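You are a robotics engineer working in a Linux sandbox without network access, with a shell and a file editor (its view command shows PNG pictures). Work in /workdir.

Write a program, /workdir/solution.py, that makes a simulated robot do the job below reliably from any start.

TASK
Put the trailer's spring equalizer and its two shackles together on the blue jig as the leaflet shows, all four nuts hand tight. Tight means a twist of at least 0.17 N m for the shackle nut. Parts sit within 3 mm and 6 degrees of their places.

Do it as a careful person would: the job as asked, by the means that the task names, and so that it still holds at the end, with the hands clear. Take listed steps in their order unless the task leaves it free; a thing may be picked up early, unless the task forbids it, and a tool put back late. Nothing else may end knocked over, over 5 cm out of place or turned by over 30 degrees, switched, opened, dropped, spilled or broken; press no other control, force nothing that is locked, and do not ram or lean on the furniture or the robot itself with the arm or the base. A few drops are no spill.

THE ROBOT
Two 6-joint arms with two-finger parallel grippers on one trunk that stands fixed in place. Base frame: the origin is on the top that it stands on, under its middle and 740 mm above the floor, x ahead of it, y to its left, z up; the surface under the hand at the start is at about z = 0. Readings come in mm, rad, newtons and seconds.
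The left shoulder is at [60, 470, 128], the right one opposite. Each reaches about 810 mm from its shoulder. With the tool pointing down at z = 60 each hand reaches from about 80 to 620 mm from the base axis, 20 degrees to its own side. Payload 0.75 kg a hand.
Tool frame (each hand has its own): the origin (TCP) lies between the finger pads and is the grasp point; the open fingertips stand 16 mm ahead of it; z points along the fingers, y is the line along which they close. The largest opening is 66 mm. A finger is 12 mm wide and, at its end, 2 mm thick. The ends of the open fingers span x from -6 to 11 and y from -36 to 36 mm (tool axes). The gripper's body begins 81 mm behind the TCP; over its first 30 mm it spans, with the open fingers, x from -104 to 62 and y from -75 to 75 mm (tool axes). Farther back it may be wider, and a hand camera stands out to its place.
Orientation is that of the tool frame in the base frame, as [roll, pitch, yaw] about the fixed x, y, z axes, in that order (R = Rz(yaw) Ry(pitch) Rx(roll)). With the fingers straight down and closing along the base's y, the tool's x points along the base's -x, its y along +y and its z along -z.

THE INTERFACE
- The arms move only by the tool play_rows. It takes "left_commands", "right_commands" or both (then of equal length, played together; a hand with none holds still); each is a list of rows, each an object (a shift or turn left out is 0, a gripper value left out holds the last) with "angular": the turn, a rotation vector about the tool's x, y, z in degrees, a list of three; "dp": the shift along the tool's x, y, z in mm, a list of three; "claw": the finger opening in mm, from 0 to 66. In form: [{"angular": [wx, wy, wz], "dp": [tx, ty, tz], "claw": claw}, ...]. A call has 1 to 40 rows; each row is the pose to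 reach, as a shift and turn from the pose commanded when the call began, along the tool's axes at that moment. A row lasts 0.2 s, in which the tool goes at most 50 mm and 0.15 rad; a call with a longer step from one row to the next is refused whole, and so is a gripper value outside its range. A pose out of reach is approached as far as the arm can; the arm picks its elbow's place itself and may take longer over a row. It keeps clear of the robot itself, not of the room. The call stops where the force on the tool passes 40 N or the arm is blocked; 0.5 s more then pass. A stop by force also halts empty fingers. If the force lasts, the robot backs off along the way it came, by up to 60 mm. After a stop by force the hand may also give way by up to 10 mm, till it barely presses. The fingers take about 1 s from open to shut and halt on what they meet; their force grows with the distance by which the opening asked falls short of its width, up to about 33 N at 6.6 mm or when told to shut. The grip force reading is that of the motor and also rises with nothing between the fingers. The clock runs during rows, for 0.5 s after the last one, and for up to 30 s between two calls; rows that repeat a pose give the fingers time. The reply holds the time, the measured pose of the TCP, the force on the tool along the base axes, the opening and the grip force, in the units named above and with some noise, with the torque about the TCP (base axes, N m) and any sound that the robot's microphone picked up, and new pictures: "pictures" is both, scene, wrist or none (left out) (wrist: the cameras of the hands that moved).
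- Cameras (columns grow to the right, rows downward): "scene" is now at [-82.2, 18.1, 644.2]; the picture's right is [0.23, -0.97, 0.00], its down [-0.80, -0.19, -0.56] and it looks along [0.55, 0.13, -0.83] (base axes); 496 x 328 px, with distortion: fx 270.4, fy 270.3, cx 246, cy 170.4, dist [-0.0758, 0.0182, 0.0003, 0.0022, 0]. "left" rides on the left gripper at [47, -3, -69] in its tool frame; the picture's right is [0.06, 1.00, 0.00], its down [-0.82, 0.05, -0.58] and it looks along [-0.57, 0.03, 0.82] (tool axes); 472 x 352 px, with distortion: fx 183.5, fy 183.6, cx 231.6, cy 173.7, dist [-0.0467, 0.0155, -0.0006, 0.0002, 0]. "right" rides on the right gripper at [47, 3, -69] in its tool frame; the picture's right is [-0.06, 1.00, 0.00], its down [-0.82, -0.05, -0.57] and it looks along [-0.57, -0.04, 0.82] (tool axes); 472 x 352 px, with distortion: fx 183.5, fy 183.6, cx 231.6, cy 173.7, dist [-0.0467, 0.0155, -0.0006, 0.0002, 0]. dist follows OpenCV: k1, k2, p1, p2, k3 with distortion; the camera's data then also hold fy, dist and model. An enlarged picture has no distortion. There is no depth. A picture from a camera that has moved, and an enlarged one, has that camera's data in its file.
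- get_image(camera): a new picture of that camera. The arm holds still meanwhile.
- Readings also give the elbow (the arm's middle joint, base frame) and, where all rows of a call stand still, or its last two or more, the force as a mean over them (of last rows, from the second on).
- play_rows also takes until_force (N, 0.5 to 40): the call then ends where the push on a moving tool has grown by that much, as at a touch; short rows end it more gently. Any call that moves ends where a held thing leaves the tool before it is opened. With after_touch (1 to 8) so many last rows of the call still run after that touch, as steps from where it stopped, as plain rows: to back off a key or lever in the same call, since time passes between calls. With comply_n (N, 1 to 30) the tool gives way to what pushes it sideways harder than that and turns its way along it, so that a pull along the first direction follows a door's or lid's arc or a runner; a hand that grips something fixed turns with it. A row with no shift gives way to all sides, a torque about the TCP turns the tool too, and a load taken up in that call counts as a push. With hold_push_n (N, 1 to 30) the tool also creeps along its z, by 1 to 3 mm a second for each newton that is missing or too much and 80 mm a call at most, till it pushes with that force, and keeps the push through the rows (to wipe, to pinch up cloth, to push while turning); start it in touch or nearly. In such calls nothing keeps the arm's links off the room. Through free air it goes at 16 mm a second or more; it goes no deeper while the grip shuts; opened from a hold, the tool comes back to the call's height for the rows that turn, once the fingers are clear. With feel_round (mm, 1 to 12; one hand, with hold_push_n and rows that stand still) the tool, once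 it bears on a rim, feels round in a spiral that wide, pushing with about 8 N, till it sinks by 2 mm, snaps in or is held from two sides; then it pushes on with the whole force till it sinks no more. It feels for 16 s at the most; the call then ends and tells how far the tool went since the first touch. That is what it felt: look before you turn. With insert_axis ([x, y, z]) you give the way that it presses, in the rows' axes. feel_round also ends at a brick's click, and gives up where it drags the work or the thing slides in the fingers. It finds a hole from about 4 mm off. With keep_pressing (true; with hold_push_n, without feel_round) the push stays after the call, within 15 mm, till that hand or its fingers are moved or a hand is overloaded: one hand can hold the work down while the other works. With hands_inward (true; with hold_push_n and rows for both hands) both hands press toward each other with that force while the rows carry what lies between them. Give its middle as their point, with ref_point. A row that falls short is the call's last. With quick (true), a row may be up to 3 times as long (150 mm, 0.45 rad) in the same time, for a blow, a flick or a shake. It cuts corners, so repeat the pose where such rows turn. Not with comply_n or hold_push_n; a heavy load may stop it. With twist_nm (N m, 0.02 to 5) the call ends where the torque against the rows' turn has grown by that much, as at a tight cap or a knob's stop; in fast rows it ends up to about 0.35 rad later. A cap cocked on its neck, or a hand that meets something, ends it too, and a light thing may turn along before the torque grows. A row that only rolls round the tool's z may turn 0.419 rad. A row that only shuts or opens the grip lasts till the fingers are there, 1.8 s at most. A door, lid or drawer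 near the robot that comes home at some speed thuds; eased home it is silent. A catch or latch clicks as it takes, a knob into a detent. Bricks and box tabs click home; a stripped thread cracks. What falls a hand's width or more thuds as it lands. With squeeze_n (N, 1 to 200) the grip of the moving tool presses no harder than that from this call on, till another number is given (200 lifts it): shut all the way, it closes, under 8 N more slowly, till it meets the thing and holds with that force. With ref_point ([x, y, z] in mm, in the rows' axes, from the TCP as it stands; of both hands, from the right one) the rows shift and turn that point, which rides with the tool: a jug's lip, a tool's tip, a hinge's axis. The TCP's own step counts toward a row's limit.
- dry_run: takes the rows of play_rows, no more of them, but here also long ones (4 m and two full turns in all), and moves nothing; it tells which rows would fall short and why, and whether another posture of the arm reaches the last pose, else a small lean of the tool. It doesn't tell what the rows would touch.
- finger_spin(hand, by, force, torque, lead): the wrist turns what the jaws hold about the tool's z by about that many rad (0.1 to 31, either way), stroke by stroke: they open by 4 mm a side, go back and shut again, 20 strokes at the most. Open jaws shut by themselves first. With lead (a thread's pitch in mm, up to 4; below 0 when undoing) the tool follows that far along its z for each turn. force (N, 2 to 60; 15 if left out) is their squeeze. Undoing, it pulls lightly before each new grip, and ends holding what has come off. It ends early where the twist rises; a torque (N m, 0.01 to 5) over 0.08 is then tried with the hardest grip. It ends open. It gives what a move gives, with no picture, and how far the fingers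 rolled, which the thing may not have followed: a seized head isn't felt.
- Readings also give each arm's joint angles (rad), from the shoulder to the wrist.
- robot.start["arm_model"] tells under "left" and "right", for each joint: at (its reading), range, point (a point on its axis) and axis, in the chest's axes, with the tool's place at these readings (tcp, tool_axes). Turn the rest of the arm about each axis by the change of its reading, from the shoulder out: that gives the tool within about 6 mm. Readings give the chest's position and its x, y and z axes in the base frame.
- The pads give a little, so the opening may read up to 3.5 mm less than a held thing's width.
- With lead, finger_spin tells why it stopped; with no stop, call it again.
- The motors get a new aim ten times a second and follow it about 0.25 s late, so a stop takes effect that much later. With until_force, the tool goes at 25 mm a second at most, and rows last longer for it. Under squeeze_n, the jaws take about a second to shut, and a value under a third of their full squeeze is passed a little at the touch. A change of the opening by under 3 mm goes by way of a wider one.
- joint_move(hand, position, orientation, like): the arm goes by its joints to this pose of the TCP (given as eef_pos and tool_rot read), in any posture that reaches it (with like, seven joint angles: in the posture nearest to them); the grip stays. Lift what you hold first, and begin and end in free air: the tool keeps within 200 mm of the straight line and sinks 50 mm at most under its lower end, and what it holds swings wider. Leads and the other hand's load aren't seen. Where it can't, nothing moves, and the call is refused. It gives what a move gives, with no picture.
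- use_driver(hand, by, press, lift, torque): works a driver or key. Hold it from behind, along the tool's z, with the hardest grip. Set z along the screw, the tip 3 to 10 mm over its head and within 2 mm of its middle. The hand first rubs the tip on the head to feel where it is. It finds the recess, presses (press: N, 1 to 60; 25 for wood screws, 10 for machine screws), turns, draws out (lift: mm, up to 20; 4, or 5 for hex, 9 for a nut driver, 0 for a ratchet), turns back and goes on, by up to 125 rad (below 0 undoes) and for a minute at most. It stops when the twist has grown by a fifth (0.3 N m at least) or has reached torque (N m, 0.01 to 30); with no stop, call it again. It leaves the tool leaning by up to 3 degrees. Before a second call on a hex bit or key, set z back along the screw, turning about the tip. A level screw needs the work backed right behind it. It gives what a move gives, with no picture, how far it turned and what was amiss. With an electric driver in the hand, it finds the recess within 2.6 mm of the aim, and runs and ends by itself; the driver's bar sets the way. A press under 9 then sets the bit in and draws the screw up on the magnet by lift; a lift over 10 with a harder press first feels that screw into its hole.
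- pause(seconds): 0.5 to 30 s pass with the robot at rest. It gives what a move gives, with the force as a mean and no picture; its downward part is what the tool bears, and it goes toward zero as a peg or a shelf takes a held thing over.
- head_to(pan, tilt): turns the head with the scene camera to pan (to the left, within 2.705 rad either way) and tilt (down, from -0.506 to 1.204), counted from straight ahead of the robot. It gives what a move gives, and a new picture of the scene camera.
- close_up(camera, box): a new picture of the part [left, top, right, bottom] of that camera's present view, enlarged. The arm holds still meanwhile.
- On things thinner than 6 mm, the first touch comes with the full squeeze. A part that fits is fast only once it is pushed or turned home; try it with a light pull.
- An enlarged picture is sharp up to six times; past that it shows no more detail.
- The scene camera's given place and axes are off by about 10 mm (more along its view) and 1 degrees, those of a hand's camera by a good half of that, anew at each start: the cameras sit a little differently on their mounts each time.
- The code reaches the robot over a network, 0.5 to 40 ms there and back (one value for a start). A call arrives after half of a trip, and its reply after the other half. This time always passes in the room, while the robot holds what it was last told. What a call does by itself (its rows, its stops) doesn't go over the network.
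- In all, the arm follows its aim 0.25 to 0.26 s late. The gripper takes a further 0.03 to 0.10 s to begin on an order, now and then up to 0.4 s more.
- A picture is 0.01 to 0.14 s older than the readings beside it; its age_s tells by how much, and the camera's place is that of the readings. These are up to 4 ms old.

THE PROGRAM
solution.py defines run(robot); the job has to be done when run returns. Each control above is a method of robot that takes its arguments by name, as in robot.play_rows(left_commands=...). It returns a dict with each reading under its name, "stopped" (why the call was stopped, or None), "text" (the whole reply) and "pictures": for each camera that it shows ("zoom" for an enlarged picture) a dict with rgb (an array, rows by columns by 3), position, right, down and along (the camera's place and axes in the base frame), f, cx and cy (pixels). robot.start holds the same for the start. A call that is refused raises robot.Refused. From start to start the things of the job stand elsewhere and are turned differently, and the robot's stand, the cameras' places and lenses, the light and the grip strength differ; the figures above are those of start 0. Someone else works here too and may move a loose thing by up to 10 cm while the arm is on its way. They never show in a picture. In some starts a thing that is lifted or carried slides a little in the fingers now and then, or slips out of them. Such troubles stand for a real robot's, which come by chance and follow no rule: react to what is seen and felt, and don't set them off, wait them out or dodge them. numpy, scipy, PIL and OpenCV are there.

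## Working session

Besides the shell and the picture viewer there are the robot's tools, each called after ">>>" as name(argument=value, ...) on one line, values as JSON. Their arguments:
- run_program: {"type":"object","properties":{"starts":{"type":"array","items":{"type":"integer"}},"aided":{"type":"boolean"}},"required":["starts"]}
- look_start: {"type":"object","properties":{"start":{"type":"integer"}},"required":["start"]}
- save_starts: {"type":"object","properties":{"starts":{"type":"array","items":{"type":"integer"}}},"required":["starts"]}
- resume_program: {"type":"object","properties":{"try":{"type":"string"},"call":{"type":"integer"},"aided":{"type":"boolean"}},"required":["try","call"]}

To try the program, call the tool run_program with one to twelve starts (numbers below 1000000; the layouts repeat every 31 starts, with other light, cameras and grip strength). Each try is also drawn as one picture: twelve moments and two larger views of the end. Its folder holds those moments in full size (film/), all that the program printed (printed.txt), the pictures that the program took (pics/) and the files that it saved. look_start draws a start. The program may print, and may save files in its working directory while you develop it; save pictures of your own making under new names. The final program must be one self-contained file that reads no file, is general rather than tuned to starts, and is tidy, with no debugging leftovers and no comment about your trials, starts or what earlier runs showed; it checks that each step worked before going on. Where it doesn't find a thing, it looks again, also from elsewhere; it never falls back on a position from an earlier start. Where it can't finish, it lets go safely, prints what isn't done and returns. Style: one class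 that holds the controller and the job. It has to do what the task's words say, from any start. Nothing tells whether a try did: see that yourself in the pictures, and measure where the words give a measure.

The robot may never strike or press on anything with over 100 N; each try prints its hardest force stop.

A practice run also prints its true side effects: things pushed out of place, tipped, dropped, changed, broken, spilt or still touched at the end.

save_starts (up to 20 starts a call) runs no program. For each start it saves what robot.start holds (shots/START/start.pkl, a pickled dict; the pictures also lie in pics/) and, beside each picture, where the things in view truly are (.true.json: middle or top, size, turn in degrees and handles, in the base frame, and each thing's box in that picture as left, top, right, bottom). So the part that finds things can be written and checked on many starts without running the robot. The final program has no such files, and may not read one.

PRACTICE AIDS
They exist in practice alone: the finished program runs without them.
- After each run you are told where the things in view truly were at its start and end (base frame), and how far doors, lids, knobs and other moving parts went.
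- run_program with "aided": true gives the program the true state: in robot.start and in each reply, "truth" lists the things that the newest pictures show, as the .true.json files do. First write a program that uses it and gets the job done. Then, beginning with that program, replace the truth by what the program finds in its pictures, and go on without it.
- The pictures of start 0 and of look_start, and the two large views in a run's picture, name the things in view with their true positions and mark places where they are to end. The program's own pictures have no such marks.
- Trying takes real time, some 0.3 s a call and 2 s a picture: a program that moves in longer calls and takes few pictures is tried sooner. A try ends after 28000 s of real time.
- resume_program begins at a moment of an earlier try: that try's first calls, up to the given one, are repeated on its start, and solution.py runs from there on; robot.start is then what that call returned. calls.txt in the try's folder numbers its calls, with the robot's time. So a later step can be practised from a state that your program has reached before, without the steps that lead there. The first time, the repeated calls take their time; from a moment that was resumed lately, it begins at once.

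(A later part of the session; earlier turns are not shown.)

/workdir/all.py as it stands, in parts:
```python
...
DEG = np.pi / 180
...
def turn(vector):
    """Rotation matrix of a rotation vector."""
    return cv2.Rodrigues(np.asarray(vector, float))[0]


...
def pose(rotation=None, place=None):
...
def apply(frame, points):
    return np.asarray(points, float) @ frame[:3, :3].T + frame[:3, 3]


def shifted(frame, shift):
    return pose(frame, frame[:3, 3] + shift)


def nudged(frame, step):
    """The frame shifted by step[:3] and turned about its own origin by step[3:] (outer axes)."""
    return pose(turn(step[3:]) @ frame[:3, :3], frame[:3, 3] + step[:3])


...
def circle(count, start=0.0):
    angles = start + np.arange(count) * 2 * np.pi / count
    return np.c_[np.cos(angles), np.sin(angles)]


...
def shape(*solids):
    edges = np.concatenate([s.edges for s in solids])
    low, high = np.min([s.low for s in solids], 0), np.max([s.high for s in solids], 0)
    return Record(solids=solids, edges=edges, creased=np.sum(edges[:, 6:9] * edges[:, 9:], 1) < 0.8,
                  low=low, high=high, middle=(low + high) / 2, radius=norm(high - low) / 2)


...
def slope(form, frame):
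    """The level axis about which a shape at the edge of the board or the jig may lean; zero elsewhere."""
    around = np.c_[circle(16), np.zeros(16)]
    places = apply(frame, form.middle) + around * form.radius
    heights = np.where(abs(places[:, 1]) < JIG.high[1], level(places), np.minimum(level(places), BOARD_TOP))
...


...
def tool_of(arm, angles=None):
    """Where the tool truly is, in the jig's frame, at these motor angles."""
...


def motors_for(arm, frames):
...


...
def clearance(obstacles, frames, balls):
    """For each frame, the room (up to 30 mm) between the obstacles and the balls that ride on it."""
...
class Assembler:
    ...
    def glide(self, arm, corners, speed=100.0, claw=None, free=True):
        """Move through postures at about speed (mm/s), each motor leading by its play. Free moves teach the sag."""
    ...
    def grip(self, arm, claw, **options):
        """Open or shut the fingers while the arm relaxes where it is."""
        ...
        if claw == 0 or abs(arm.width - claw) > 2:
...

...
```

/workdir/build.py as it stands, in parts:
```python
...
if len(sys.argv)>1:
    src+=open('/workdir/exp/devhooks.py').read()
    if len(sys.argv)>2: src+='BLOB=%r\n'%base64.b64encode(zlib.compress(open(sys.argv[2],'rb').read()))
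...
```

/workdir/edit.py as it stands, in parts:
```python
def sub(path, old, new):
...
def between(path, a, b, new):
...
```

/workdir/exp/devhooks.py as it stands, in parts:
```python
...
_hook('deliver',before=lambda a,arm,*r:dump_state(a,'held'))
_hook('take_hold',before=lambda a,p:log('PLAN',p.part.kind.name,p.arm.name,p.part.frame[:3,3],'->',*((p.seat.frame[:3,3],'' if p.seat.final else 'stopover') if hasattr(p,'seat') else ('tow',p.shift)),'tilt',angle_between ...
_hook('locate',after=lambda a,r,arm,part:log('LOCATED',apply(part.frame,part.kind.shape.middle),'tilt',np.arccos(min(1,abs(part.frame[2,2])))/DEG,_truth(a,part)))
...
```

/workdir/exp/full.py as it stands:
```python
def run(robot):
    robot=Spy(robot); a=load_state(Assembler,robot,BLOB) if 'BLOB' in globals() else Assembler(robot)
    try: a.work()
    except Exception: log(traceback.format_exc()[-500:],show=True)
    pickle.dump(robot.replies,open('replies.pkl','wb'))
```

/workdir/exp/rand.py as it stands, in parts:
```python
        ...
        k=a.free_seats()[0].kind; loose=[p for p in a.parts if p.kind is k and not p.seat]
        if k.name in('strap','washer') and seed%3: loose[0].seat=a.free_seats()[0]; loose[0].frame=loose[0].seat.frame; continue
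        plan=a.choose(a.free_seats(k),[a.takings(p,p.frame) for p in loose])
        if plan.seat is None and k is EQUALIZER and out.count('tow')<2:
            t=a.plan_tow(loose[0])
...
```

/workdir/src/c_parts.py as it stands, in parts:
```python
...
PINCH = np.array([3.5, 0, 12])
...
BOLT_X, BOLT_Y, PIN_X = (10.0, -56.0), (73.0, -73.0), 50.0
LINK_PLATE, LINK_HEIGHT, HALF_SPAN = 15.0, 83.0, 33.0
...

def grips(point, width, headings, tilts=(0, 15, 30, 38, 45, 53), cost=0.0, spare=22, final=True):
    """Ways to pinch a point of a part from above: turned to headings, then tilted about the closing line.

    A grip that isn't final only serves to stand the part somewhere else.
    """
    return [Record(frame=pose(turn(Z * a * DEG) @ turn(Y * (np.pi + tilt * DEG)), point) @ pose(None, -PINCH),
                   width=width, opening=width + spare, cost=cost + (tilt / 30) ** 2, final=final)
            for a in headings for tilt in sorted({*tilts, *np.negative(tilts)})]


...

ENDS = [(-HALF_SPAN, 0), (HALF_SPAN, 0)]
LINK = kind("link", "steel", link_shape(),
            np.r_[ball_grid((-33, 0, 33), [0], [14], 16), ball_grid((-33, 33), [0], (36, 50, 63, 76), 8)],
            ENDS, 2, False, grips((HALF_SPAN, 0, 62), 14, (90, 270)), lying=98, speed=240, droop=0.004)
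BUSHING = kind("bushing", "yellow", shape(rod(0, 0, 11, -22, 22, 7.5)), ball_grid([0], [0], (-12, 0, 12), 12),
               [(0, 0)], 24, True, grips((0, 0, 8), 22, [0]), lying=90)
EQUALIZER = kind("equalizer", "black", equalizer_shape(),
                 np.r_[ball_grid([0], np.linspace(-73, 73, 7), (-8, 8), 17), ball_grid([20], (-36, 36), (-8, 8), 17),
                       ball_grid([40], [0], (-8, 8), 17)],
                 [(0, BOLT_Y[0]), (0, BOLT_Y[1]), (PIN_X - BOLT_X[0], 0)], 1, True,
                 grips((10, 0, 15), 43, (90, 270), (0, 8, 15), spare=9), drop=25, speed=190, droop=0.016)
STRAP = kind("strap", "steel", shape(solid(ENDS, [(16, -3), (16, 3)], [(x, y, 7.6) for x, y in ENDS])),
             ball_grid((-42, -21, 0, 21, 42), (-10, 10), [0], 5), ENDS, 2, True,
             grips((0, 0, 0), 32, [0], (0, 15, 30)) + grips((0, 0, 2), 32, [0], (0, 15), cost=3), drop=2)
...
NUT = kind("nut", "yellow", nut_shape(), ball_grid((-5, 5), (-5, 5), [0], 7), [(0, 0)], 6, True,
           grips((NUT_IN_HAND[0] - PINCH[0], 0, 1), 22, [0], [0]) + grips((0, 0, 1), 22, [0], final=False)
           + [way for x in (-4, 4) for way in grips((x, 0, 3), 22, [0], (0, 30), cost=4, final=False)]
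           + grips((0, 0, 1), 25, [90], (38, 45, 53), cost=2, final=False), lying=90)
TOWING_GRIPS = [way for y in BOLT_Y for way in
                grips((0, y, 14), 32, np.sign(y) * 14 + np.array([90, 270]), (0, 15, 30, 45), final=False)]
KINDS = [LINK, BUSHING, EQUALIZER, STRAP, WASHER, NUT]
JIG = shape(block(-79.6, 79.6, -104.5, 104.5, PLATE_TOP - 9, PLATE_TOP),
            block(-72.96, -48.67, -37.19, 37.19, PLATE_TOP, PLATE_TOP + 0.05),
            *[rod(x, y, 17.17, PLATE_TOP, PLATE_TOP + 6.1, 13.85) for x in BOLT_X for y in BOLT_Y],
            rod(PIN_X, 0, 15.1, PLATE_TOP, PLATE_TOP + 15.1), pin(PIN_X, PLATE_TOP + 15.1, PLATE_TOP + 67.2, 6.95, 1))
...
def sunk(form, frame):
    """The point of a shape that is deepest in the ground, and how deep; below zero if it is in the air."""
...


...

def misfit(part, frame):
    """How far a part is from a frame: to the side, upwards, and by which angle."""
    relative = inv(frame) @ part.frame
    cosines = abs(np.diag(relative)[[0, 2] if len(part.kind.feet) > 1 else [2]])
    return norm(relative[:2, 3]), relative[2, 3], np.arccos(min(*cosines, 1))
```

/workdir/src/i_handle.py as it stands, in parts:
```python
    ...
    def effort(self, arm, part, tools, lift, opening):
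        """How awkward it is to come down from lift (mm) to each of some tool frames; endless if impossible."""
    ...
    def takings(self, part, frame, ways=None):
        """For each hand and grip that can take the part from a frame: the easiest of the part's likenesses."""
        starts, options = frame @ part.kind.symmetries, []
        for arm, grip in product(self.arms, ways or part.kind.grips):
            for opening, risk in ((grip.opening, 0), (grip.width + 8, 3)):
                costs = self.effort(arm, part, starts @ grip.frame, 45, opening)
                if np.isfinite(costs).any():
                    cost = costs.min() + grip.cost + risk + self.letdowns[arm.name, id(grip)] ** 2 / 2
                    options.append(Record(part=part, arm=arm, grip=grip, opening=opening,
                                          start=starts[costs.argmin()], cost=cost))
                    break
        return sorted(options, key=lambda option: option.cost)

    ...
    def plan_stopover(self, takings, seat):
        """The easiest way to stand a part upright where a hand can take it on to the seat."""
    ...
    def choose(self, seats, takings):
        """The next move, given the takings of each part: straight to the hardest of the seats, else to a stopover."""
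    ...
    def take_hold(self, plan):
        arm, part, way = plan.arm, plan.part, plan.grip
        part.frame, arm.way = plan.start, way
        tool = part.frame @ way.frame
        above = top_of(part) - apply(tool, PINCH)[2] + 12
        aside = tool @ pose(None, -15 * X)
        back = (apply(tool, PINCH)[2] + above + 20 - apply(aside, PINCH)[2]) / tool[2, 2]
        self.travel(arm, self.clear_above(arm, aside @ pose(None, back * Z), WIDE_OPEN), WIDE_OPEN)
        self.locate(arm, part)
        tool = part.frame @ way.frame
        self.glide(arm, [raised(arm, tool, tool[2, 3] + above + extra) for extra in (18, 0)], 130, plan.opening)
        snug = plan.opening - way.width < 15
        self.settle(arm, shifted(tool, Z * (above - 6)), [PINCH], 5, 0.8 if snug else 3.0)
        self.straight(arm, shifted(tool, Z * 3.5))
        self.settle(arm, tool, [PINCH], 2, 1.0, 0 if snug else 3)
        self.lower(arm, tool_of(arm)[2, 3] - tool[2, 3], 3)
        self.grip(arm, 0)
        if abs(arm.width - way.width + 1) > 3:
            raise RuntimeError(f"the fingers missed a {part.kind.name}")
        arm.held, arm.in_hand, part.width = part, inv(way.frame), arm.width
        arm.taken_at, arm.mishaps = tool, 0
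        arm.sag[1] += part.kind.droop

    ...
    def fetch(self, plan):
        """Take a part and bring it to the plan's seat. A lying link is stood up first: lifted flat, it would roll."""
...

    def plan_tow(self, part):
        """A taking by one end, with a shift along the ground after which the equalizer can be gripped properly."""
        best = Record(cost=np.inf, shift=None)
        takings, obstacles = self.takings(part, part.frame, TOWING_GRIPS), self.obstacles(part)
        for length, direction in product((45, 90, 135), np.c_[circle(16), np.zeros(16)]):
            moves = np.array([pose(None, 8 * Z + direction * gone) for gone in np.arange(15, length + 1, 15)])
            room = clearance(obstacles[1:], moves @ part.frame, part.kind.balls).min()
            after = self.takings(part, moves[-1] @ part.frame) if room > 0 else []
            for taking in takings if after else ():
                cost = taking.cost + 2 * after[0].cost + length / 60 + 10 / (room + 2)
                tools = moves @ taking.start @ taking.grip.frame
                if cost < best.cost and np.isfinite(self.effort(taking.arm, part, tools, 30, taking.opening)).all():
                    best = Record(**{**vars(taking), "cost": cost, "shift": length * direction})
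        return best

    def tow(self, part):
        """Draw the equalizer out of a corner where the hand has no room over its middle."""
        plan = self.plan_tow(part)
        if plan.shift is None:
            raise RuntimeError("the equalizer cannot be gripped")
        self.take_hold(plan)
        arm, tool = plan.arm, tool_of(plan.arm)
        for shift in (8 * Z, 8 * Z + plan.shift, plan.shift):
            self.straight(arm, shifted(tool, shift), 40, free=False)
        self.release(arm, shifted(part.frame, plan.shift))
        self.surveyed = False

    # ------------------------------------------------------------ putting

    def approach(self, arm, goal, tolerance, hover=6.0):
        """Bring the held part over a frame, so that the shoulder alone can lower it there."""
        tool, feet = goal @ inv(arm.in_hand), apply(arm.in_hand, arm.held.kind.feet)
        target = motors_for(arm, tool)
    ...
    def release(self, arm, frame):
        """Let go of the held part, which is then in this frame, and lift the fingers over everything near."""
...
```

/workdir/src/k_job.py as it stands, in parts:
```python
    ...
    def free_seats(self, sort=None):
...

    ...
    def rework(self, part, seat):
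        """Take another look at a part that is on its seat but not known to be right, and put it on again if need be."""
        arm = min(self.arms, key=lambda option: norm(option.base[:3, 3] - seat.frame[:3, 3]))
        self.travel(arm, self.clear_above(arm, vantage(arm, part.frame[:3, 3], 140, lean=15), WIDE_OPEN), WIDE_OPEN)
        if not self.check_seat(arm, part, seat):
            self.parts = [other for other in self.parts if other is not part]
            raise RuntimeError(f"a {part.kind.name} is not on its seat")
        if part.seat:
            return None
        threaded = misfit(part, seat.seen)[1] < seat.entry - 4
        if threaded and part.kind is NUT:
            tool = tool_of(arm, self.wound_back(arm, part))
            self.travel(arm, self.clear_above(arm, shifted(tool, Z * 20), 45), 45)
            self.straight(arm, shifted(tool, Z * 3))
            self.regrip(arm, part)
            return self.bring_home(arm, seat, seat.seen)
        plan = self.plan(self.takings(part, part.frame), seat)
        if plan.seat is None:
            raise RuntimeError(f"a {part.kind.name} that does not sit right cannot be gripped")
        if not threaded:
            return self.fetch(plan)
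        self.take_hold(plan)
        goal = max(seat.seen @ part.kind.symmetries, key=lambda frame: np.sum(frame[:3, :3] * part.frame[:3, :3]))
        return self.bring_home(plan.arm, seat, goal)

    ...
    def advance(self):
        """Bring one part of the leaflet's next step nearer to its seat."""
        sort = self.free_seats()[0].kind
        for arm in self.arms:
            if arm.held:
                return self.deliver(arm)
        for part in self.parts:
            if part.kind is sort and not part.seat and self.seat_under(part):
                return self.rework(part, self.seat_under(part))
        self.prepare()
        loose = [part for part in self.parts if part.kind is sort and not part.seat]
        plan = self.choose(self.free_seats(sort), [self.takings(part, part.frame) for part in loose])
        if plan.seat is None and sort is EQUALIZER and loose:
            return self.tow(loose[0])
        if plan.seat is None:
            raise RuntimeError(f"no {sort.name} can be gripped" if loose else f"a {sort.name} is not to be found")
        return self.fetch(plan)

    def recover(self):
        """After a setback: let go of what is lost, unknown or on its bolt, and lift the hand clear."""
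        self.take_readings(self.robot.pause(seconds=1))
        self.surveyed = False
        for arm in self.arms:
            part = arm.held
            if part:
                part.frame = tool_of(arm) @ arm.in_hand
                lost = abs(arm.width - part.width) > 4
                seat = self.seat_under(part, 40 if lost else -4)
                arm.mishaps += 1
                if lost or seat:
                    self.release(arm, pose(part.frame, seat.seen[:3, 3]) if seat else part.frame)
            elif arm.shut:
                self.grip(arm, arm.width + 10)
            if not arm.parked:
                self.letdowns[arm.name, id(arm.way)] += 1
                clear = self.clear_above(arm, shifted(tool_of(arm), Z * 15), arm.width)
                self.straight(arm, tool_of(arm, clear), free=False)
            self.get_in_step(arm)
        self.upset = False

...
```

```bash
cd /workdir && cat > /tmp/e.py <<'EOF'
from edit import *
between('src/c_parts.py','def grips(','ENDS = [','''def grips(point, width, headings, tilts=(0, 15, 30, 38, 45, 53), cost=0.0, spare=22, final=True, lying=0):
    """Ways to pinch a point of an upright or lying part from above: turned to headings, then tilted about the closing line.

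    A grip that isn't final only serves to stand the part somewhere else.
    """
    rotations = [(turn(-X * lying * DEG) @ turn(Z * a * DEG) @ turn(Y * (np.pi + tilt * DEG)), tilt)
                 for a in headings for tilt in sorted({*tilts, *np.negative(tilts)})]
    return [Record(frame=pose(rotation, point) @ pose(None, -PINCH), width=width, opening=width + spare,
                   cost=cost + (tilt / 30) ** 2, final=final) for rotation, tilt in rotations]


def kind(name, colour, form, balls, holes, turns, two_sided, ways, towing=(), lying=None, drop=0.0, speed=300.0, droop=0.0):
    """A kind of part. It looks the same after each of so many turns about z and, if two sided, upside down.

    It rests upright or tipped about x by the angle lying. It is carried at speed, makes the shoulder droop (rad)
    and is let go at the height drop over its seat. The towing grips serve where there is no room for the others.
    """
    symmetries = [pose(turn(Z * 2 * np.pi * k / turns) @ turn(X * np.pi * flip))
                  for flip in range(1 + two_sided) for k in range(turns)]
    rests = [turn(Z * yaw * DEG) for yaw in range(0, 360 // turns, 15)]
    if lying:
        rests += [turn(Z * yaw * DEG) @ turn(X * lying * DEG) for yaw in range(0, 180 if two_sided else 360, 15)]
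    return Record(name=name, colour=colour, shape=form, balls=balls, symmetries=np.array(symmetries), rests=rests,
                  grips=ways, towing=towing, drop=drop, speed=speed, droop=droop,
                  feet=np.array([(x, y, form.low[2]) for x, y in holes]))


''')
sub('src/c_parts.py','''grips((HALF_SPAN, 0, 62), 14, (90, 270)), lying=98, speed=240, droop=0.004)''','''grips((HALF_SPAN, 0, 62), 14, (90, 270)), grips((0, 6, 12), 6, (0, 180), (0, 15, 30), lying=90),
            lying=98, speed=240, droop=0.004)''')
sub('src/c_parts.py','''grips((0, 0, 8), 22, [0]), lying=90)''','''grips((0, 0, 8), 22, [0]), grips((0, 0, 0), 22, [90], (0, 15), lying=90), lying=90)''')
sub('src/c_parts.py','''(0, 8, 15), spare=9), drop=25, speed=190, droop=0.016)''','''(0, 8, 15), spare=9),
                 [way for y in BOLT_Y for way in grips((0, y, 14), 32, np.sign(y) * 14 + np.r_[90, 270], (0, 15, 30, 45))],
                 drop=25, speed=190, droop=0.016)''')
between('src/c_parts.py','''cost=2, final=False), lying=90)''','KINDS = ','''cost=2, final=False),
           grips((0, 5, 0), 12, [0], (0, 15, 30), lying=90), lying=90)
''')
sub('src/i_handle.py','product(self.arms, ways or part.kind.grips)','product(self.arms, part.kind.grips if ways is None else ways)')
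between('src/i_handle.py','    def plan_tow','    # ------------------------------------------------------------ putting','''    def plan_tow(self, part):
        """A towing grip, with motions just over the ground after which the part can be gripped properly."""
        best = Record(cost=np.inf, moves=None)
        takings, obstacles = self.takings(part, part.frame, part.kind.towing), self.obstacles(part)[1:]
        pivot = pose(None, apply(part.frame, part.kind.shape.middle))
        lift, yaws = (8, [0]) if part.kind is EQUALIZER else (30, (0, -1.2, 1.2, -2.4, 2.4))
        for length, yaw, direction in product((45, 90, 135), yaws, circle(16)) if takings else ():
            step, toil = np.r_[length * direction, 0, 0, 0, yaw], length / 60 + abs(yaw) / 2
            moves = np.array([nudged(shifted(pivot, Z * lift), share * step) for share in np.linspace(0, 1, 10)]) @ inv(pivot)
            down = shifted(moves[-1], Z * sunk(part.kind.shape, moves[-1] @ part.frame)[1])
            room = clearance(obstacles, np.r_[moves[2:], [down]] @ part.frame, part.kind.balls).min()
            if room < 0 or takings[0].cost + toil + 5 > best.cost:
                continue
            toil += 2 * min([after.cost for after in self.takings(part, down @ part.frame)], default=np.inf)
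            toil += 10 / (room + 2) + 2 * slope(part.kind.shape, down @ part.frame).any()
            for taking in takings:
                tools = moves @ taking.start @ taking.grip.frame
                if taking.cost + toil < best.cost and np.isfinite(self.effort(taking.arm, part, tools, 10, taking.opening)).all():
                    best = Record(**{**vars(taking), "cost": taking.cost + toil, "moves": np.r_[moves, [down]]})
        return best

    def tow(self, parts):
        """Draw one of the parts out of a corner where the hand has no room for a proper grip."""
        plan = min(map(self.plan_tow, parts), key=lambda option: option.cost)
        if plan.moves is None:
            raise RuntimeError(f"no {parts[0].kind.name} can be gripped")
        self.take_hold(plan)
        self.glide(plan.arm, motors_for(plan.arm, plan.moves @ tool_of(plan.arm)), 60, free=False)
        self.release(plan.arm, plan.moves[-1] @ plan.part.frame)
        self.surveyed = False

''')
between('src/k_job.py','''        loose = [part for part in self.parts if part.kind is sort and not part.seat]''','    def recover','''        for nut in [part for part in self.parts if part.kind is NUT is not sort and behind_jig(part)]:
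            takings = self.takings(nut, nut.frame)
            plan = takings and self.plan_stopover(takings, self.free_seats(NUT)[0])
            if plan and plan.seat:
                return self.fetch(plan)
        loose = [part for part in self.parts if part.kind is sort and not part.seat]
        if not loose:
            raise RuntimeError(f"one {sort.name} is not to be found")
        plan = self.choose(self.free_seats(sort), [self.takings(part, part.frame) for part in loose])
        return self.fetch(plan) if plan.seat else self.tow(loose)

''')
sub('src/c_parts.py','''def misfit(''','''def behind_jig(part):
    """Whether a part lies where the leaflet and the growing assembly will shut it in."""
    return part.frame[0, 3] > JIG.high[0] - 15 and abs(part.frame[1, 3]) < JIG.high[1]


def misfit(''')
sub('exp/devhooks.py',"('tow',p.shift)","('tow',(p.moves[-1]@p.part.frame)[:3,3])")
between('exp/rand.py','        if plan.seat is None and k is EQUALIZER','        if plan.seat is None:\n','''        if plan.seat is None and len(out)<4:
            t0=time.time(); t=min(map(a.plan_tow,loose),key=lambda o:o.cost)
            if t.moves is not None: t.part.frame=t.moves[-1]@t.part.frame; out.append('tow %s %.0f %.0fs'%(k.name,t.cost,time.time()-t0)); continue
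''')
sub('exp/rand.py','''        if k.name in('strap','washer') and seed%3''','''        early=[a.plan_stopover(a.takings(p,p.frame),a.free_seats(NUT)[0]) for p in a.parts if p.kind is NUT is not k and behind_jig(p) and a.takings(p,p.frame)]
        if early and early[0].seat: early[0].part.frame=early[0].seat.frame; out.append('early'); continue
        if k.name in('strap','washer') and seed%3''')
EOF
PYTHONPATH=. python3 /tmp/e.py && grep -n 'f"a {' src/*.py | wc -l && sed -i 's/f"a {/f"the {/; s/missed a {/missed the {/' src/*.py && python3 build.py && cat dev.py | head -20 && (timeout 560 ./py exp/rand.py why 1 15 29 42 50 12 > /tmp/r1.txt 2>&1 &  timeout 560 ./py exp/rand.py why 55 68 76 34 58 > /tmp/r2.txt 2>&1; wait; cat /tmp/r1.txt /tmp/r2.txt)
```

```text
6
import glob,pickle,time,sys
_src=''.join(open(f).read() for f in sorted(glob.glob('/workdir/src/[a-y]_*.py')))
exec(compile(_src,'/workdir/all.py','exec')); open('/workdir/all.py','w').write(_src)
from mont import mont
np.set_printoptions(precision=2,suppress=True,linewidth=170)
def draw(view,items,scale=2,screens=None,gain=1.0):
    im=cv2.resize(np.clip(view.rgb[...,::-1]*gain,0,255).astype(np.uint8),None,fx=scale,fy=scale,interpolation=cv2.INTER_CUBIC)
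    for k,(form,fr,*col) in enumerate(items):
        _,px,_=outline(view,form,fr,view.screens if screens is None else screens)
        for u,v in (px+0.5)*scale-0.5:
            im[int(round(v)),int(round(u))]=col[0] if col else (0,0,255)
    return im
def shape_ba(make,par,obs,iters=5,reach=1.5,fixed=(),spread=(5,5,5,.05,.05,.05),verbose=True,psig=1.0):
    """obs: list of Record(views, frame); make(**par)->shape. Edge counts must not depend on par: nearest-sample matching is used."""
    from scipy.spatial import cKDTree
    names=[k for k in par if k not in fixed]
    for it in range(iters):
        S=make(**par); Ss=[make(**{**par,k:par[k]+0.01}) for k in names]
        D=[]
        for s2 in Ss:
1 [355 -35] 21 ['tow link 13 9s']
15 [405 -85] 20 ['tow link 12 11s']
29 [405  15] 19 ['tow link 13 13s']
42 [305 -85] 20 ['tow link 13 13s']
50 [405 -85] 21 ['tow link 12 11s', 'tow equalizer 6 0s']
12 [355  15] 20 ['early']
55 [405 -85] 20 ['tow link 13 11s']
68 [355 -35] 20 ['tow link 13 11s']
76 [355 -85] 21 ['tow link 13 8s']
34 [305  15] 19 ['early']
58 [355  15] 21 ['tow nut 13 17s']
```

```bash
cd /workdir && grep -n 'RuntimeError(' src/*.py | cut -c1-170; (timeout 560 ./py exp/fake.py 0.003 0 10 14 > /tmp/r1.txt 2>&1 &  timeout 560 ./py exp/fake.py 0.003 8 5 6 > /tmp/r2.txt 2>&1; wait; cat /tmp/r1.txt /tmp/r2.txt)
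```

```text
src/g_control.py:44:                raise RuntimeError(f"the {arm.name} arm did not get there ({stopped})")
src/h_see.py:49:        raise RuntimeError("the jig is not in sight")
src/h_see.py:79:        raise RuntimeError(f"the {arm.name} hand's camera does not find the jig")
src/i_handle.py:117:            raise RuntimeError(f"the {part.kind.name} slipped out of the fingers")
src/i_handle.py:157:            raise RuntimeError(f"the {part.kind.name} is not where it was")
src/i_handle.py:178:            raise RuntimeError(f"the fingers missed the {part.kind.name}")
src/i_handle.py:236:            raise RuntimeError(f"no {parts[0].kind.name} can be gripped")
src/i_handle.py:249:            raise RuntimeError(f"the {arm.held.kind.name} has shifted in the fingers")
src/i_handle.py:303:                raise RuntimeError("a link is not in its rings")
src/i_handle.py:332:            raise RuntimeError(f"the {part.kind.name} does not go on")
src/j_nuts.py:18:        raise RuntimeError("a bolt is out of reach")
src/j_nuts.py:29:            raise RuntimeError("the fingers did not get the flats of a nut")
src/j_nuts.py:39:                raise RuntimeError("the fingers slipped on a nut")
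src/j_nuts.py:53:                raise RuntimeError("the fingers slipped on a nut")
src/j_nuts.py:68:        raise RuntimeError("a nut does not run down its bolt")
src/k_job.py:37:            raise RuntimeError(f"the {part.kind.name} is not on its seat")
src/k_job.py:49:            raise RuntimeError(f"the {part.kind.name} that does not sit right cannot be gripped")
src/k_job.py:83:            raise RuntimeError(f"one {sort.name} is not to be found")
0 cpu 52 sim 983 calls 502 Ll Ll Ll Br Br Bl Bl Bl El Sr Sr* Sr* Sl Wr Wr Wr Wr* Wl Nr Nr Nr* Nl Nr* Nl Nr* Nl {'Setback: the right arm did not get there (for': 2, 'Setback: the nut has shifted in the fingers.': 1, 'Done: the equalizer and both shackles are tog': 1}
Traceback (most recent call last):
  File "/workdir/exp/fake.py", line 51, in <module>
    for s in sys.argv[2:]: trial(int(s),float(sys.argv[1]))
                           ~~~~~^^^^^^^^^^^^^^^^^^^^^^^^^^^
  File "/workdir/exp/fake.py", line 48, in trial
    a.take_hold=take; t0=time.time(); msgs=[]; dev.print=lambda *x:msgs.append(' '.join(x)); a.work()
                                                                                             ~~~~~~^^
  File "/workdir/all.py", line 1716, in work
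    self.attempt(self.advance)
    ~~~~~~~~~~~~^^^^^^^^^^^^^^
  File "/workdir/all.py", line 1707, in attempt
    step()
    ~~~~^^
  File "/workdir/all.py", line 1671, in advance
    return self.fetch(plan) if plan.seat else self.tow(loose)
                                              ~~~~~~~~^^^^^^^
  File "/workdir/all.py", line 1393, in tow
    self.take_hold(plan)
    ~~~~~~~~~~~~~~^^^^^^
  File "/workdir/exp/fake.py", line 47, in take
    def take(plan): r.want=plan.grip.width-1; out.append('%s%s%s'%(plan.part.kind.name[0].upper(),plan.arm.name[0],'' if plan.seat.final else '*')); th(plan)
                                                                                                                         ^^^^^^^^^
AttributeError: 'types.SimpleNamespace' object has no attribute 'seat'. Did you mean: 'start'?
8 cpu 31 sim 735 calls 404 Ll Ll Ll Bl Bl Bl Bl Bl El Sr Sr Wr Wr Wr Wr Nr Nr Nr* Nl Nl {'Done: the equalizer and both shackles are tog': 1}
5 cpu 40 sim 976 calls 512 Ll Ll Lr Ll Ll Ll Ll Ll Ll Bl Bl Bl Bl Bl Bl El Sr Sr Wr Wr Wr Wr Nr Nr Nr* Nr* Nl Nr* Nl {'Setback: the left arm did not get there (forc': 4, 'Setback: the right arm did not get there (for': 1, 'Done: the equalizer and both shackles are tog': 1}
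6 cpu 28 sim 731 calls 393 Lr Lr Br Br Br Bl Bl El* Er Sr Sr Wr Wr Wr Wr Nr Nr Nr Nr {'Done: the equalizer and both shackles are tog': 1}
```

```bash
cd /workdir && sed -i "s/'' if plan.seat.final else '\*')); th(plan)/'~' if not hasattr(plan,'seat') else '' if plan.seat.final else '*')); th(plan)/" exp/fake.py && timeout 560 ./py exp/fake.py 0.0 10 14; python3 build.py exp/full.py
```

```text
10 cpu 18 sim 522 calls 258 Lr Ll Bl Br Br Bl Bl El~ El~ El~ El~ El~ El~ El~ El~ El~ El~ El~ El~ {'Not done: still to be put on are equalizer, s': 1}
14 cpu 28 sim 765 calls 411 Nr* Lr Ll Br Br Bl Bl Bl El Sr Sr Wr Wr Wr Wr Nl Nr Nr Nr* Nl {'Done: the equalizer and both shackles are tog': 1}
UNDEFINED {'BLOB'}
```

>>> run_program(starts=[0,8,6,10], aided=true)

```text
start 0: the program ran to its end; ended at 1353 s after 858 calls; force stops 1, the hardest at 40 N; side effects: none; picture: runs/023_start0/film.png
truly, at the start (base frame, mm): black equalizer middle [418.0, 268.0, 31.0], turned 178.0 degrees; two bolt shackle link middle [293.0, 493.0, 12.0], turned -102.0 degrees; shackle strap middle [460.0, -160.0, 22.0], turned -90.0 degrees; two bolt shackle link middle [252.0, -49.0, 51.0], turned -128.0 degrees; shackle strap middle [460.0, -225.0, 22.0], turned -90.0 degrees; bronze bushing middle [278.0, 59.0, 31.0], turned 60.0 degrees; bronze bushing middle [231.0, 272.0, 31.0], turned -127.0 degrees; bronze bushing middle [164.0, 315.0, 22.0], turned -114.0 degrees; bronze bushing middle [219.0, 56.0, 31.0], turned 135.0 degrees; bronze bushing middle [361.0, 385.0, 31.0], turned -112.0 degrees; shackle washer middle [350.0, -150.0, 19.0], turned -90.0 degrees; shackle washer middle [350.0, -205.0, 19.0], turned -90.0 degrees; shackle washer middle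 [350.0, -260.0, 19.0], turned -90.0 degrees; shackle washer middle [350.0, -315.0, 19.0], turned -90.0 degrees; shackle nut middle [417.0, -292.0, 15.0], turned 26.0 degrees; shackle nut middle [195.0, -351.0, 11.0], turned -98.0 degrees
truly, at the end (base frame, mm): black equalizer middle [435.0, 15.0, 56.0], turned -90.0 degrees; two bolt shackle link middle [381.0, -58.0, 61.0], turned 88.0 degrees; shackle strap middle [382.0, 88.0, 81.0], turned 89.0 degrees; two bolt shackle link middle [383.0, 88.0, 61.0], turned -91.0 degrees; shackle strap middle [382.0, -57.0, 81.0], turned -92.0 degrees; bronze bushing middle [414.0, -58.0, 56.0], turned 57.0 degrees; bronze bushing middle [350.0, 89.0, 56.0], turned -175.0 degrees; bronze bushing middle [348.0, -57.0, 56.0], turned -128.0 degrees; shackle washer middle [415.0, 88.0, 85.0], turned 44.0 degrees; shackle washer middle [414.0, -58.0, 85.0], turned -121.0 degrees; shackle washer middle [350.0, 89.0, 85.0], turned 76.0 degrees; shackle washer middle [349.0, -56.0, 85.0], turned -122.0 degrees; shackle nut middle [414.0, -59.0, 93.0], turned 159.0 degrees; shackle nut middle [415.0, 87.0, 93.0], turned 156.0 degrees; shackle nut middle [348.0, -57.0, 93.0], turned -90.0 degrees; shackle nut middle [349.0, 89.0, 93.0], turned -26.0 degrees
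 252  415.5 Setback: the left arm did not get there (stopped in row 4 (left hand): the force on the tool passed its limit at 40 N (the readings are from after the
 296  467.3 SEAT strap True False [ 0.1 -0.8  5.5] [ 0.2  3.9  0.3] true [-22 -73  87] -90.0 0
 298  470.0 SEAT strap True False [ 0.2 -0.9  5.8] [ 0.3  4.2  1.3] true [-22 -73  87] -90.0 0
 313  487.1 SEAT strap True False [ 0.3 -0.5  6.4] [ 0.1  4.8  0.2] true [-22 -73  87] -90.0 0
 315  489.8 SEAT strap True False [ 0.5 -0.6  6.1] [ 0.3  4.5  0.8] true [-22 -73  87] -90.0 0
 328  506.5 SEAT strap True False [ 0.2 -0.9  6.2] [ 0.3  4.5  0.4] true [-22 -73  87] -91.0 0
 330  509.2 SEAT strap True False [ 0.4 -0.7  5.9] [ 0.2  4.3  1.0] true [-22 -73  87] -91.0 0
 365  567.1 Setback: the strap is not where it was.
 406  615.2 SEAT strap True False [-0.0 -0.4  6.0] [ 0.8  5.7  0.3] true [-23  72  87] 90.0 0
 408  617.7 SEAT strap True False [-0.1 -0.6  6.1] [ 0.9  5.7  0.3] true [-23  72  87] 90.0 0
 858 1353.4 Done: the equalizer and both shackles are together, and all four nuts are tight.

start 8: the program ran to its end; ended at 895 s after 1222 calls; force stops 0; side effects: none; picture: runs/023_start8/film.png
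truly, at the start (base frame, mm): black equalizer middle [435.0, 220.0, 31.0], turned -90.0 degrees; two bolt shackle link middle [287.0, 183.0, 51.0], turned 8.0 degrees; shackle strap middle [410.0, -210.0, 22.0], turned -90.0 degrees; two bolt shackle link middle [361.0, 436.0, 12.0], turned 81.0 degrees; shackle strap middle [410.0, -275.0, 22.0], turned -90.0 degrees; bronze bushing middle [130.0, 220.0, 11.0], turned -90.0 degrees; bronze bushing middle [192.0, 39.0, 31.0], turned 179.0 degrees; bronze bushing middle [323.0, 309.0, 31.0], turned 158.0 degrees; bronze bushing middle [61.0, 260.0, 22.0], turned 112.0 degrees; bronze bushing middle [387.0, 102.0, 31.0], turned 22.0 degrees; shackle washer middle [300.0, -200.0, 19.0], turned -90.0 degrees; shackle washer middle [300.0, -255.0, 19.0], turned -90.0 degrees; shackle washer middle [300.0, -310.0, 19.0], turned -90.0 degrees; shackle washer middle [300.0, -365.0, 19.0], turned -90.0 degrees; shackle nut middle [148.0, -26.0, 6.0], turned 99.0 degrees; shackle nut middle [101.0, -113.0, 6.0], turned 159.0 degrees
truly, at the end (base frame, mm): black equalizer middle [435.0, 220.0, 31.0], turned -90.0 degrees; two bolt shackle link middle [326.0, -111.0, 68.0], turned -88.0 degrees; shackle strap middle [410.0, -210.0, 22.0], turned -90.0 degrees; two bolt shackle link middle [361.0, 436.0, 12.0], turned 81.0 degrees; shackle strap middle [410.0, -275.0, 22.0], turned -90.0 degrees; bronze bushing middle [130.0, 220.0, 11.0], turned -90.0 degrees; bronze bushing middle [192.0, 39.0, 31.0], turned 179.0 degrees; bronze bushing middle [323.0, 309.0, 31.0], turned 158.0 degrees; bronze bushing middle [387.0, 102.0, 31.0], turned 22.0 degrees; shackle washer middle [300.0, -200.0, 19.0], turned -90.0 degrees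; shackle washer middle [300.0, -255.0, 19.0], turned -90.0 degrees; shackle washer middle [300.0, -310.0, 19.0], turned -90.0 degrees; shackle washer middle [300.0, -365.0, 19.0], turned -90.0 degrees; shackle nut middle [148.0, -26.0, 6.0], turned 99.0 degrees; shackle nut middle [101.0, -113.0, 6.0], turned 159.0 degrees; shackle nut middle [231.0, -24.0, 15.0], turned -143.0 degrees
  99  118.7 Setback: one link is not to be found.
 201  188.2 Setback: one link is not to be found.
 299  270.3 Setback: the link slipped out of the fingers.
 403  343.3 Setback: one link is not to be found.
 505  414.4 Setback: one link is not to be found.
 607  487.6 Setback: one link is not to be found.
 709  555.0 Setback: one link is not to be found.
 811  620.7 Setback: one link is not to be found.
 913  689.2 Setback: one link is not to be found.
1015  757.5 Setback: one link is not to be found.
1117  818.7 Setback: one link is not to be found.
1219  886.0 Setback: one link is not to be found.
1222  894.9 Not done: still to be put on are link, bushing, bushing, bushing, bushing, bushing, equalizer, strap, strap, washer, washer, washer, washer, nut, nut,

start 6: the program ran to its end; ended at 1244 s after 787 calls; force stops 2, the hardest at 40 N; side effects: none; picture: runs/023_start6/film.png
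truly, at the start (base frame, mm): black equalizer middle [534.0, 198.0, 31.0], turned -4.0 degrees; two bolt shackle link middle [96.0, -83.0, 42.0], turned -116.0 degrees; shackle strap middle [460.0, -260.0, 22.0], turned -90.0 degrees; two bolt shackle link middle [240.0, -71.0, 51.0], turned 41.0 degrees; shackle strap middle [460.0, -325.0, 22.0], turned -90.0 degrees; bronze bushing middle [318.0, 276.0, 31.0], turned 51.0 degrees; bronze bushing middle [346.0, 326.0, 22.0], turned -131.0 degrees; bronze bushing middle [240.0, 68.0, 31.0], turned -136.0 degrees; bronze bushing middle [187.0, 172.0, 22.0], turned -7.0 degrees; bronze bushing middle [375.0, 154.0, 31.0], turned 162.0 degrees; shackle washer middle [350.0, -250.0, 19.0], turned -90.0 degrees; shackle washer middle [350.0, -305.0, 19.0], turned -90.0 degrees; shackle washer middle [350.0, -360.0, 19.0], turned -90.0 degrees; shackle washer middle [350.0, -415.0, 19.0], turned -90.0 degrees; shackle nut middle [197.0, -448.0, 10.0], turned 135.0 degrees; shackle nut middle [496.0, -381.0, 15.0], turned -132.0 degrees
truly, at the end (base frame, mm): black equalizer middle [434.0, -86.0, 56.0], turned -90.0 degrees; two bolt shackle link middle [381.0, -158.0, 61.0], turned -92.0 degrees; shackle strap middle [381.0, -158.0, 81.0], turned -92.0 degrees; two bolt shackle link middle [381.0, -13.0, 61.0], turned 88.0 degrees; shackle strap middle [382.0, -12.0, 81.0], turned -92.0 degrees; bronze bushing middle [454.0, -86.0, 56.0], turned -142.0 degrees; bronze bushing middle [348.0, -11.0, 56.0], turned -153.0 degrees; bronze bushing middle [414.0, -13.0, 56.0], turned 176.0 degrees; bronze bushing middle [348.0, -157.0, 56.0], turned -11.0 degrees; bronze bushing middle [414.0, -159.0, 56.0], turned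 180.0 degrees; shackle washer middle [415.0, -13.0, 85.0], turned 118.0 degrees; shackle washer middle [349.0, -157.0, 85.0], turned -77.0 degrees; shackle washer middle [414.0, -159.0, 85.0], turned -107.0 degrees; shackle nut middle [415.0, -14.0, 93.0], turned -85.0 degrees; shackle nut middle [349.0, -11.0, 93.0], turned 30.0 degrees; shackle nut middle [348.0, -157.0, 93.0], turned 38.0 degrees
 709 1126.1 Setback: the fingers did not get the flats of a nut.
 714 1133.3 SEAT nut True False [ 1.2 -2.4  5.3] [ 0.8  2.6  0.2] true [  9  72  97] -170.0 0
 746 1187.0 Setback: the right arm did not get there (stopped in row 1 (right hand): the force on the tool passed its limit at 40 N (the readings are from after t
 753 1195.4 SEAT nut True False [ 0.2 -2.5  2.0] [ 1.5 -0.7  0.8] true [  9  72  93] -81.0 0
 761 1206.2 Setback: the right arm did not get there (stopped in row 1 (right hand): the force on the tool passed its limit at 40 N (the readings are from after t
 768 1216.3 SEAT nut True False [ 0.1 -2.6  2.5] [ 1.7 -0.2  0.3] true [  9  72  93] -84.0 0
 787 1244.2 Done: the equalizer and both shackles are together, and all four nuts are tight.

start 10: the program ran to its end; ended at 1420 s after 934 calls; force stops 0; side effects: none; picture: runs/023_start10/film.png
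truly, at the start (base frame, mm): black equalizer middle [451.0, 143.0, 31.0], turned 80.0 degrees; two bolt shackle link middle [203.0, -151.0, 51.0], turned -172.0 degrees; shackle strap middle [410.0, -260.0, 22.0], turned -90.0 degrees; two bolt shackle link middle [76.0, 173.0, 42.0], turned 141.0 degrees; shackle strap middle [410.0, -325.0, 22.0], turned -90.0 degrees; bronze bushing middle [296.0, 242.0, 31.0], turned -172.0 degrees; bronze bushing middle [85.0, 54.0, 22.0], turned -126.0 degrees; bronze bushing middle [194.0, 287.0, 31.0], turned 109.0 degrees; bronze bushing middle [105.0, -5.0, 22.0], turned -56.0 degrees; bronze bushing middle [252.0, 226.0, 31.0], turned -30.0 degrees; shackle washer middle [300.0, -250.0, 19.0], turned -90.0 degrees; shackle washer middle [300.0, -305.0, 19.0], turned -90.0 degrees; shackle washer middle [300.0, -360.0, 19.0], turned -90.0 degrees; shackle washer middle [300.0, -415.0, 19.0], turned -90.0 degrees; shackle nut middle [464.0, -402.0, 15.0], turned 172.0 degrees; shackle nut middle [147.0, -321.0, 6.0], turned -28.0 degrees
truly, at the end (base frame, mm): black equalizer middle [385.0, -86.0, 56.0], turned -91.0 degrees; two bolt shackle link middle [331.0, -158.0, 61.0], turned -91.0 degrees; shackle strap middle [331.0, -157.0, 81.0], turned -92.0 degrees; two bolt shackle link middle [333.0, -12.0, 61.0], turned 89.0 degrees; shackle strap middle [334.0, -11.0, 81.0], turned -91.0 degrees; bronze bushing middle [405.0, -85.0, 56.0], turned 67.0 degrees; bronze bushing middle [298.0, -157.0, 56.0], turned -127.0 degrees; bronze bushing middle [366.0, -12.0, 56.0], turned 96.0 degrees; bronze bushing middle [300.0, -11.0, 56.0], turned -86.0 degrees; bronze bushing middle [364.0, -158.0, 56.0], turned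 -93.0 degrees; shackle washer middle [298.0, -156.0, 85.0], turned -61.0 degrees; shackle washer middle [364.0, -159.0, 85.0], turned -77.0 degrees; shackle washer middle [300.0, -11.0, 85.0], turned -60.0 degrees; shackle washer middle [366.0, -12.0, 85.0], turned -47.0 degrees; shackle nut middle [366.0, -12.0, 93.0], turned -24.0 degrees; shackle nut middle [300.0, -11.0, 93.0], turned -31.0 degrees
 451  723.2 Setback: the nut is not where it was.
 695 1104.7 Setback: the right arm did not get there (out of reach).
 716 1129.4 Setback: the right arm did not get there (out of reach).
 737 1151.1 Setback: the right arm did not get there (out of reach).
 758 1174.1 Setback: the right arm did not get there (out of reach).
 779 1197.3 Setback: the right arm did not get there (out of reach).
 800 1219.8 Setback: the right arm did not get there (out of reach).
 821 1242.5 Setback: the right arm did not get there (out of reach).
 934 1419.7 Done: the equalizer and both shackles are together, and all four nuts are tight.
```

```bash
cd /workdir; W=260 ./lg 023_start8 0 410 "PLAN|LOCATED|HELD|SEAT|Setback|parts#|find_jig|table_views" | head -50; ls runs/023_start8/fit | head -20
```

```text
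 7 14.6 fit#0 find_jig<prepare 0.76 1655 [-0.7 -0.3 4.5 -0.8 0.8 -0.0]
 21 16.1 fit#1 table_views<survey 0.79 1871 [0.2 -0.0 -0.4 -0.0 -0.1 -0.0]
 21 16.1 parts#2 eq 1.10 [61 255 31] 0; li 1.03 [-68 218 9] 0; st 1.21 [56 -241 22] 0; st 1.14 [56 -175 22] 0; bu 1.17 [-226 255 11] 89; bu 1.09 [-294 295 22] 0; bu 1.28 [-32 344 31] 0; bu 1.18 [-163 74 31] 0; bu 1.19 [32 137 31] 0; wa 1.12 [-54 -331 18] 0; wa
 21 16.1 parts#3 
 35 27.8 fit#4 table_views<survey 0.76 1690 [2.8 -3.4 5.8 -0.4 -0.7 -0.1]
 35 27.8 parts#5 
 35 27.8 parts#6 
 49 32.9 fit#7 table_views<survey 0.77 1668 [-3.4 1.9 -3.1 0.5 0.3 -0.0]
 49 32.9 parts#8 
 49 32.9 parts#9 
 76 81.6 PLAN link left [-67.6 218.5 8.9] -> [-23.0 -73.0 19.0] tilt 30.00 cost 2.14
 78 86.5 LOCATED [-65.9 218.2 50.7] tilt 0.56 true [-68 218 51] 8.0 0
 85 95.3 HELD [-67.7 219.1 89.6] tilt 0.62 in [34.2 32.6 66.4] w 13.70 true [-69 219 89] 9.0 0
 87 102.0 HELD [-22.8 -95.2 86.2] tilt 1.41 in [34.4 32.6 66.4] w 13.70 true [-21 -95 86] -90.0 1
 94 112.1 HELD [-25.2 -72.5 60.7] tilt 0.60 in [34.4 32.7 66.3] w 13.70 true [-24 -73 61] -90.0 1
 99 118.7 SEAT link True True [-2.0 -0.5 -0.3] [1.0 0.5 0.2] true [-23 -74 61] -90.0 0
 99 118.7 Setback: one link is not to be found.
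 116 128.6 fit#30 table_views<survey 0.79 1672 [0.1 -0.0 -0.5 -0.0 -0.1 -0.0]
 116 128.6 parts#31 eq 1.12 [61 255 31] 0; st 1.21 [56 -241 22] 0; st 1.15 [56 -176 22] 0; bu 1.18 [-226 255 11] 89; bu 1.10 [-294 295 22] 0; bu 1.26 [-32 344 31] 0; bu 1.18 [-163 74 31] 0; bu 1.18 [32 137 31] 0; wa 1.11 [-54 -331 18] 0; wa 1.12 [-54 -276 18] 
 116 128.6 parts#32 
 130 139.1 fit#33 table_views<survey 0.77 1474 [2.8 -3.4 5.7 -0.4 -0.7 -0.1]
 130 139.1 parts#34 
 130 139.1 parts#35 
 144 144.0 fit#36 table_views<survey 0.78 1527 [-3.3 1.9 -3.2 0.5 0.3 -0.0]
 144 144.0 parts#37 
 144 144.0 parts#38 
 158 151.5 parts#39 
 158 151.5 parts#40 
 172 163.5 parts#41 
 172 163.5 parts#42 
 187 172.7 parts#43 
 187 172.7 parts#44 
 201 188.2 parts#45 
 201 188.2 parts#46 
 201 188.2 Setback: one link is not to be found.
 218 198.5 fit#47 table_views<survey 0.79 1678 [0.2 0.0 -0.5 -0.0 -0.1 -0.0]
 218 198.5 parts#48 eq 1.12 [61 255 31] 0; st 1.19 [56 -241 22] 0; st 1.17 [56 -175 22] 0; bu 1.16 [-226 255 11] 89; bu 1.24 [-32 344 31] 0; bu 1.04 [-295 295 22] 0; bu 1.19 [-163 74 31] 0; bu 1.18 [32 137 31] 0; wa 1.12 [-54 -331 18] 0; wa 1.13 [-54 -276 18] 
 218 198.5 parts#49 
 232 209.6 fit#50 table_views<survey 0.76 1481 [2.9 -3.5 5.7 -0.4 -0.7 -0.1]
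 232 209.6 parts#51 
 232 209.6 parts#52 
 246 214.5 fit#53 table_views<survey 0.78 1490 [-3.4 1.9 -3.2 0.5 0.3 -0.0]
 246 214.5 parts#54 
 246 214.5 parts#55 
 260 221.9 parts#56 
 260 221.9 parts#57 
 274 231.8 parts#58 
 274 231.8 parts#59 
 289 242.3 parts#60 li 1.12 [-23 -74 19] 0; li 1.12 [-23 -74 21] 0; li 1.09 [-24 -74 21] 0; li 1.00 [-24 -74 19] 0; li 1.00 [-24 -74 19] 0
 289 242.3 PLAN link right [-23.5 -73.9 18.9] -> [-23.0 73.0 19.0] tilt 15.00 cost 2.15
000.png
001.png
002.jpg
003.jpg
004.png
005.jpg
006.jpg
007.png
008.jpg
009.jpg
010.png
011.png
012.png
013.png
014.png
015.png
016.png
017.png
018.png
019.png
```

View /workdir/runs/023_start0/film.png

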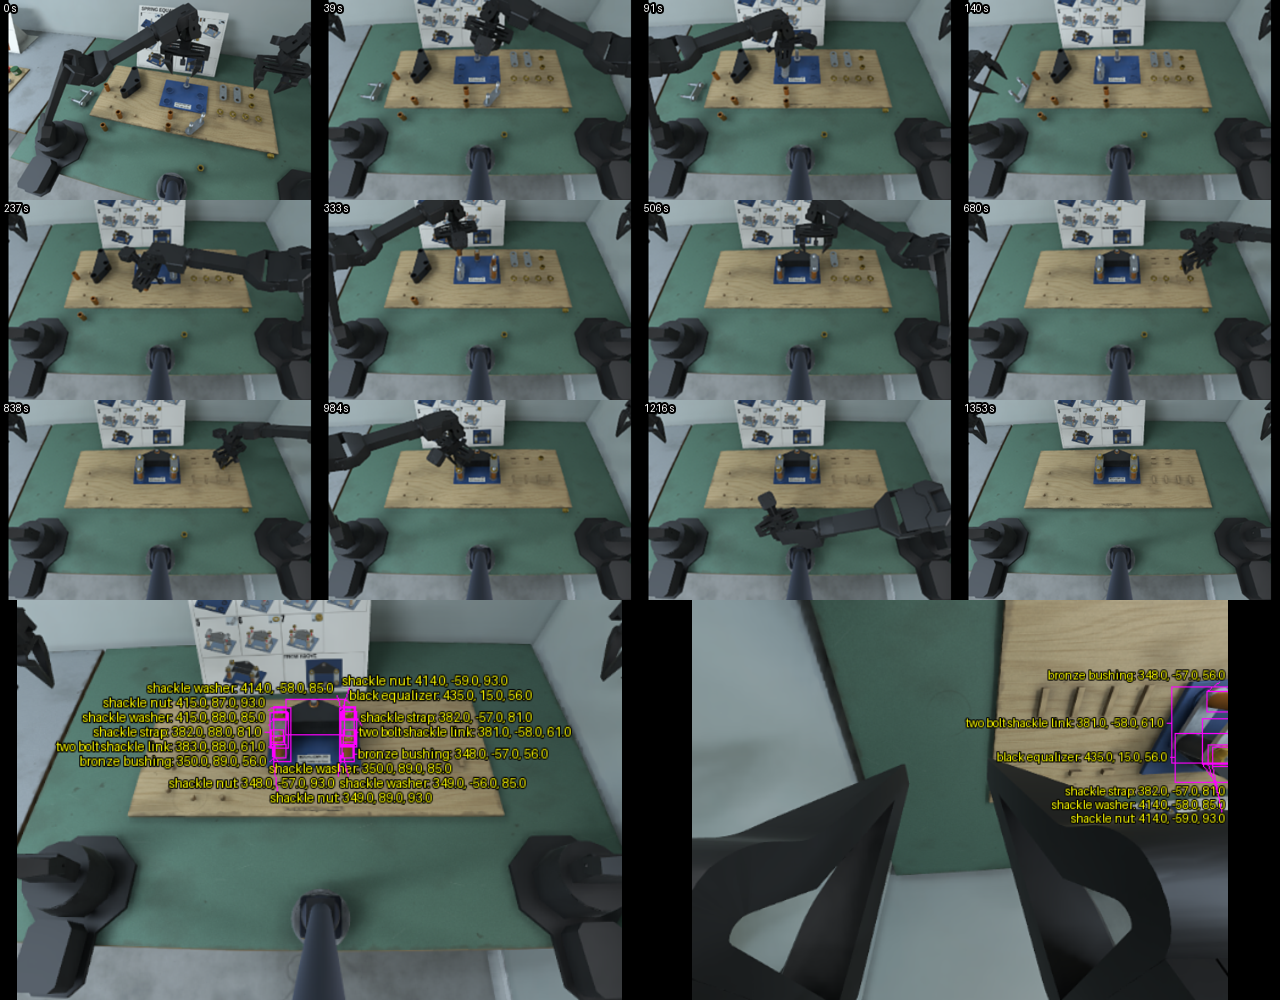

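View /workdir/runs/023_start8/fit/002.jpg

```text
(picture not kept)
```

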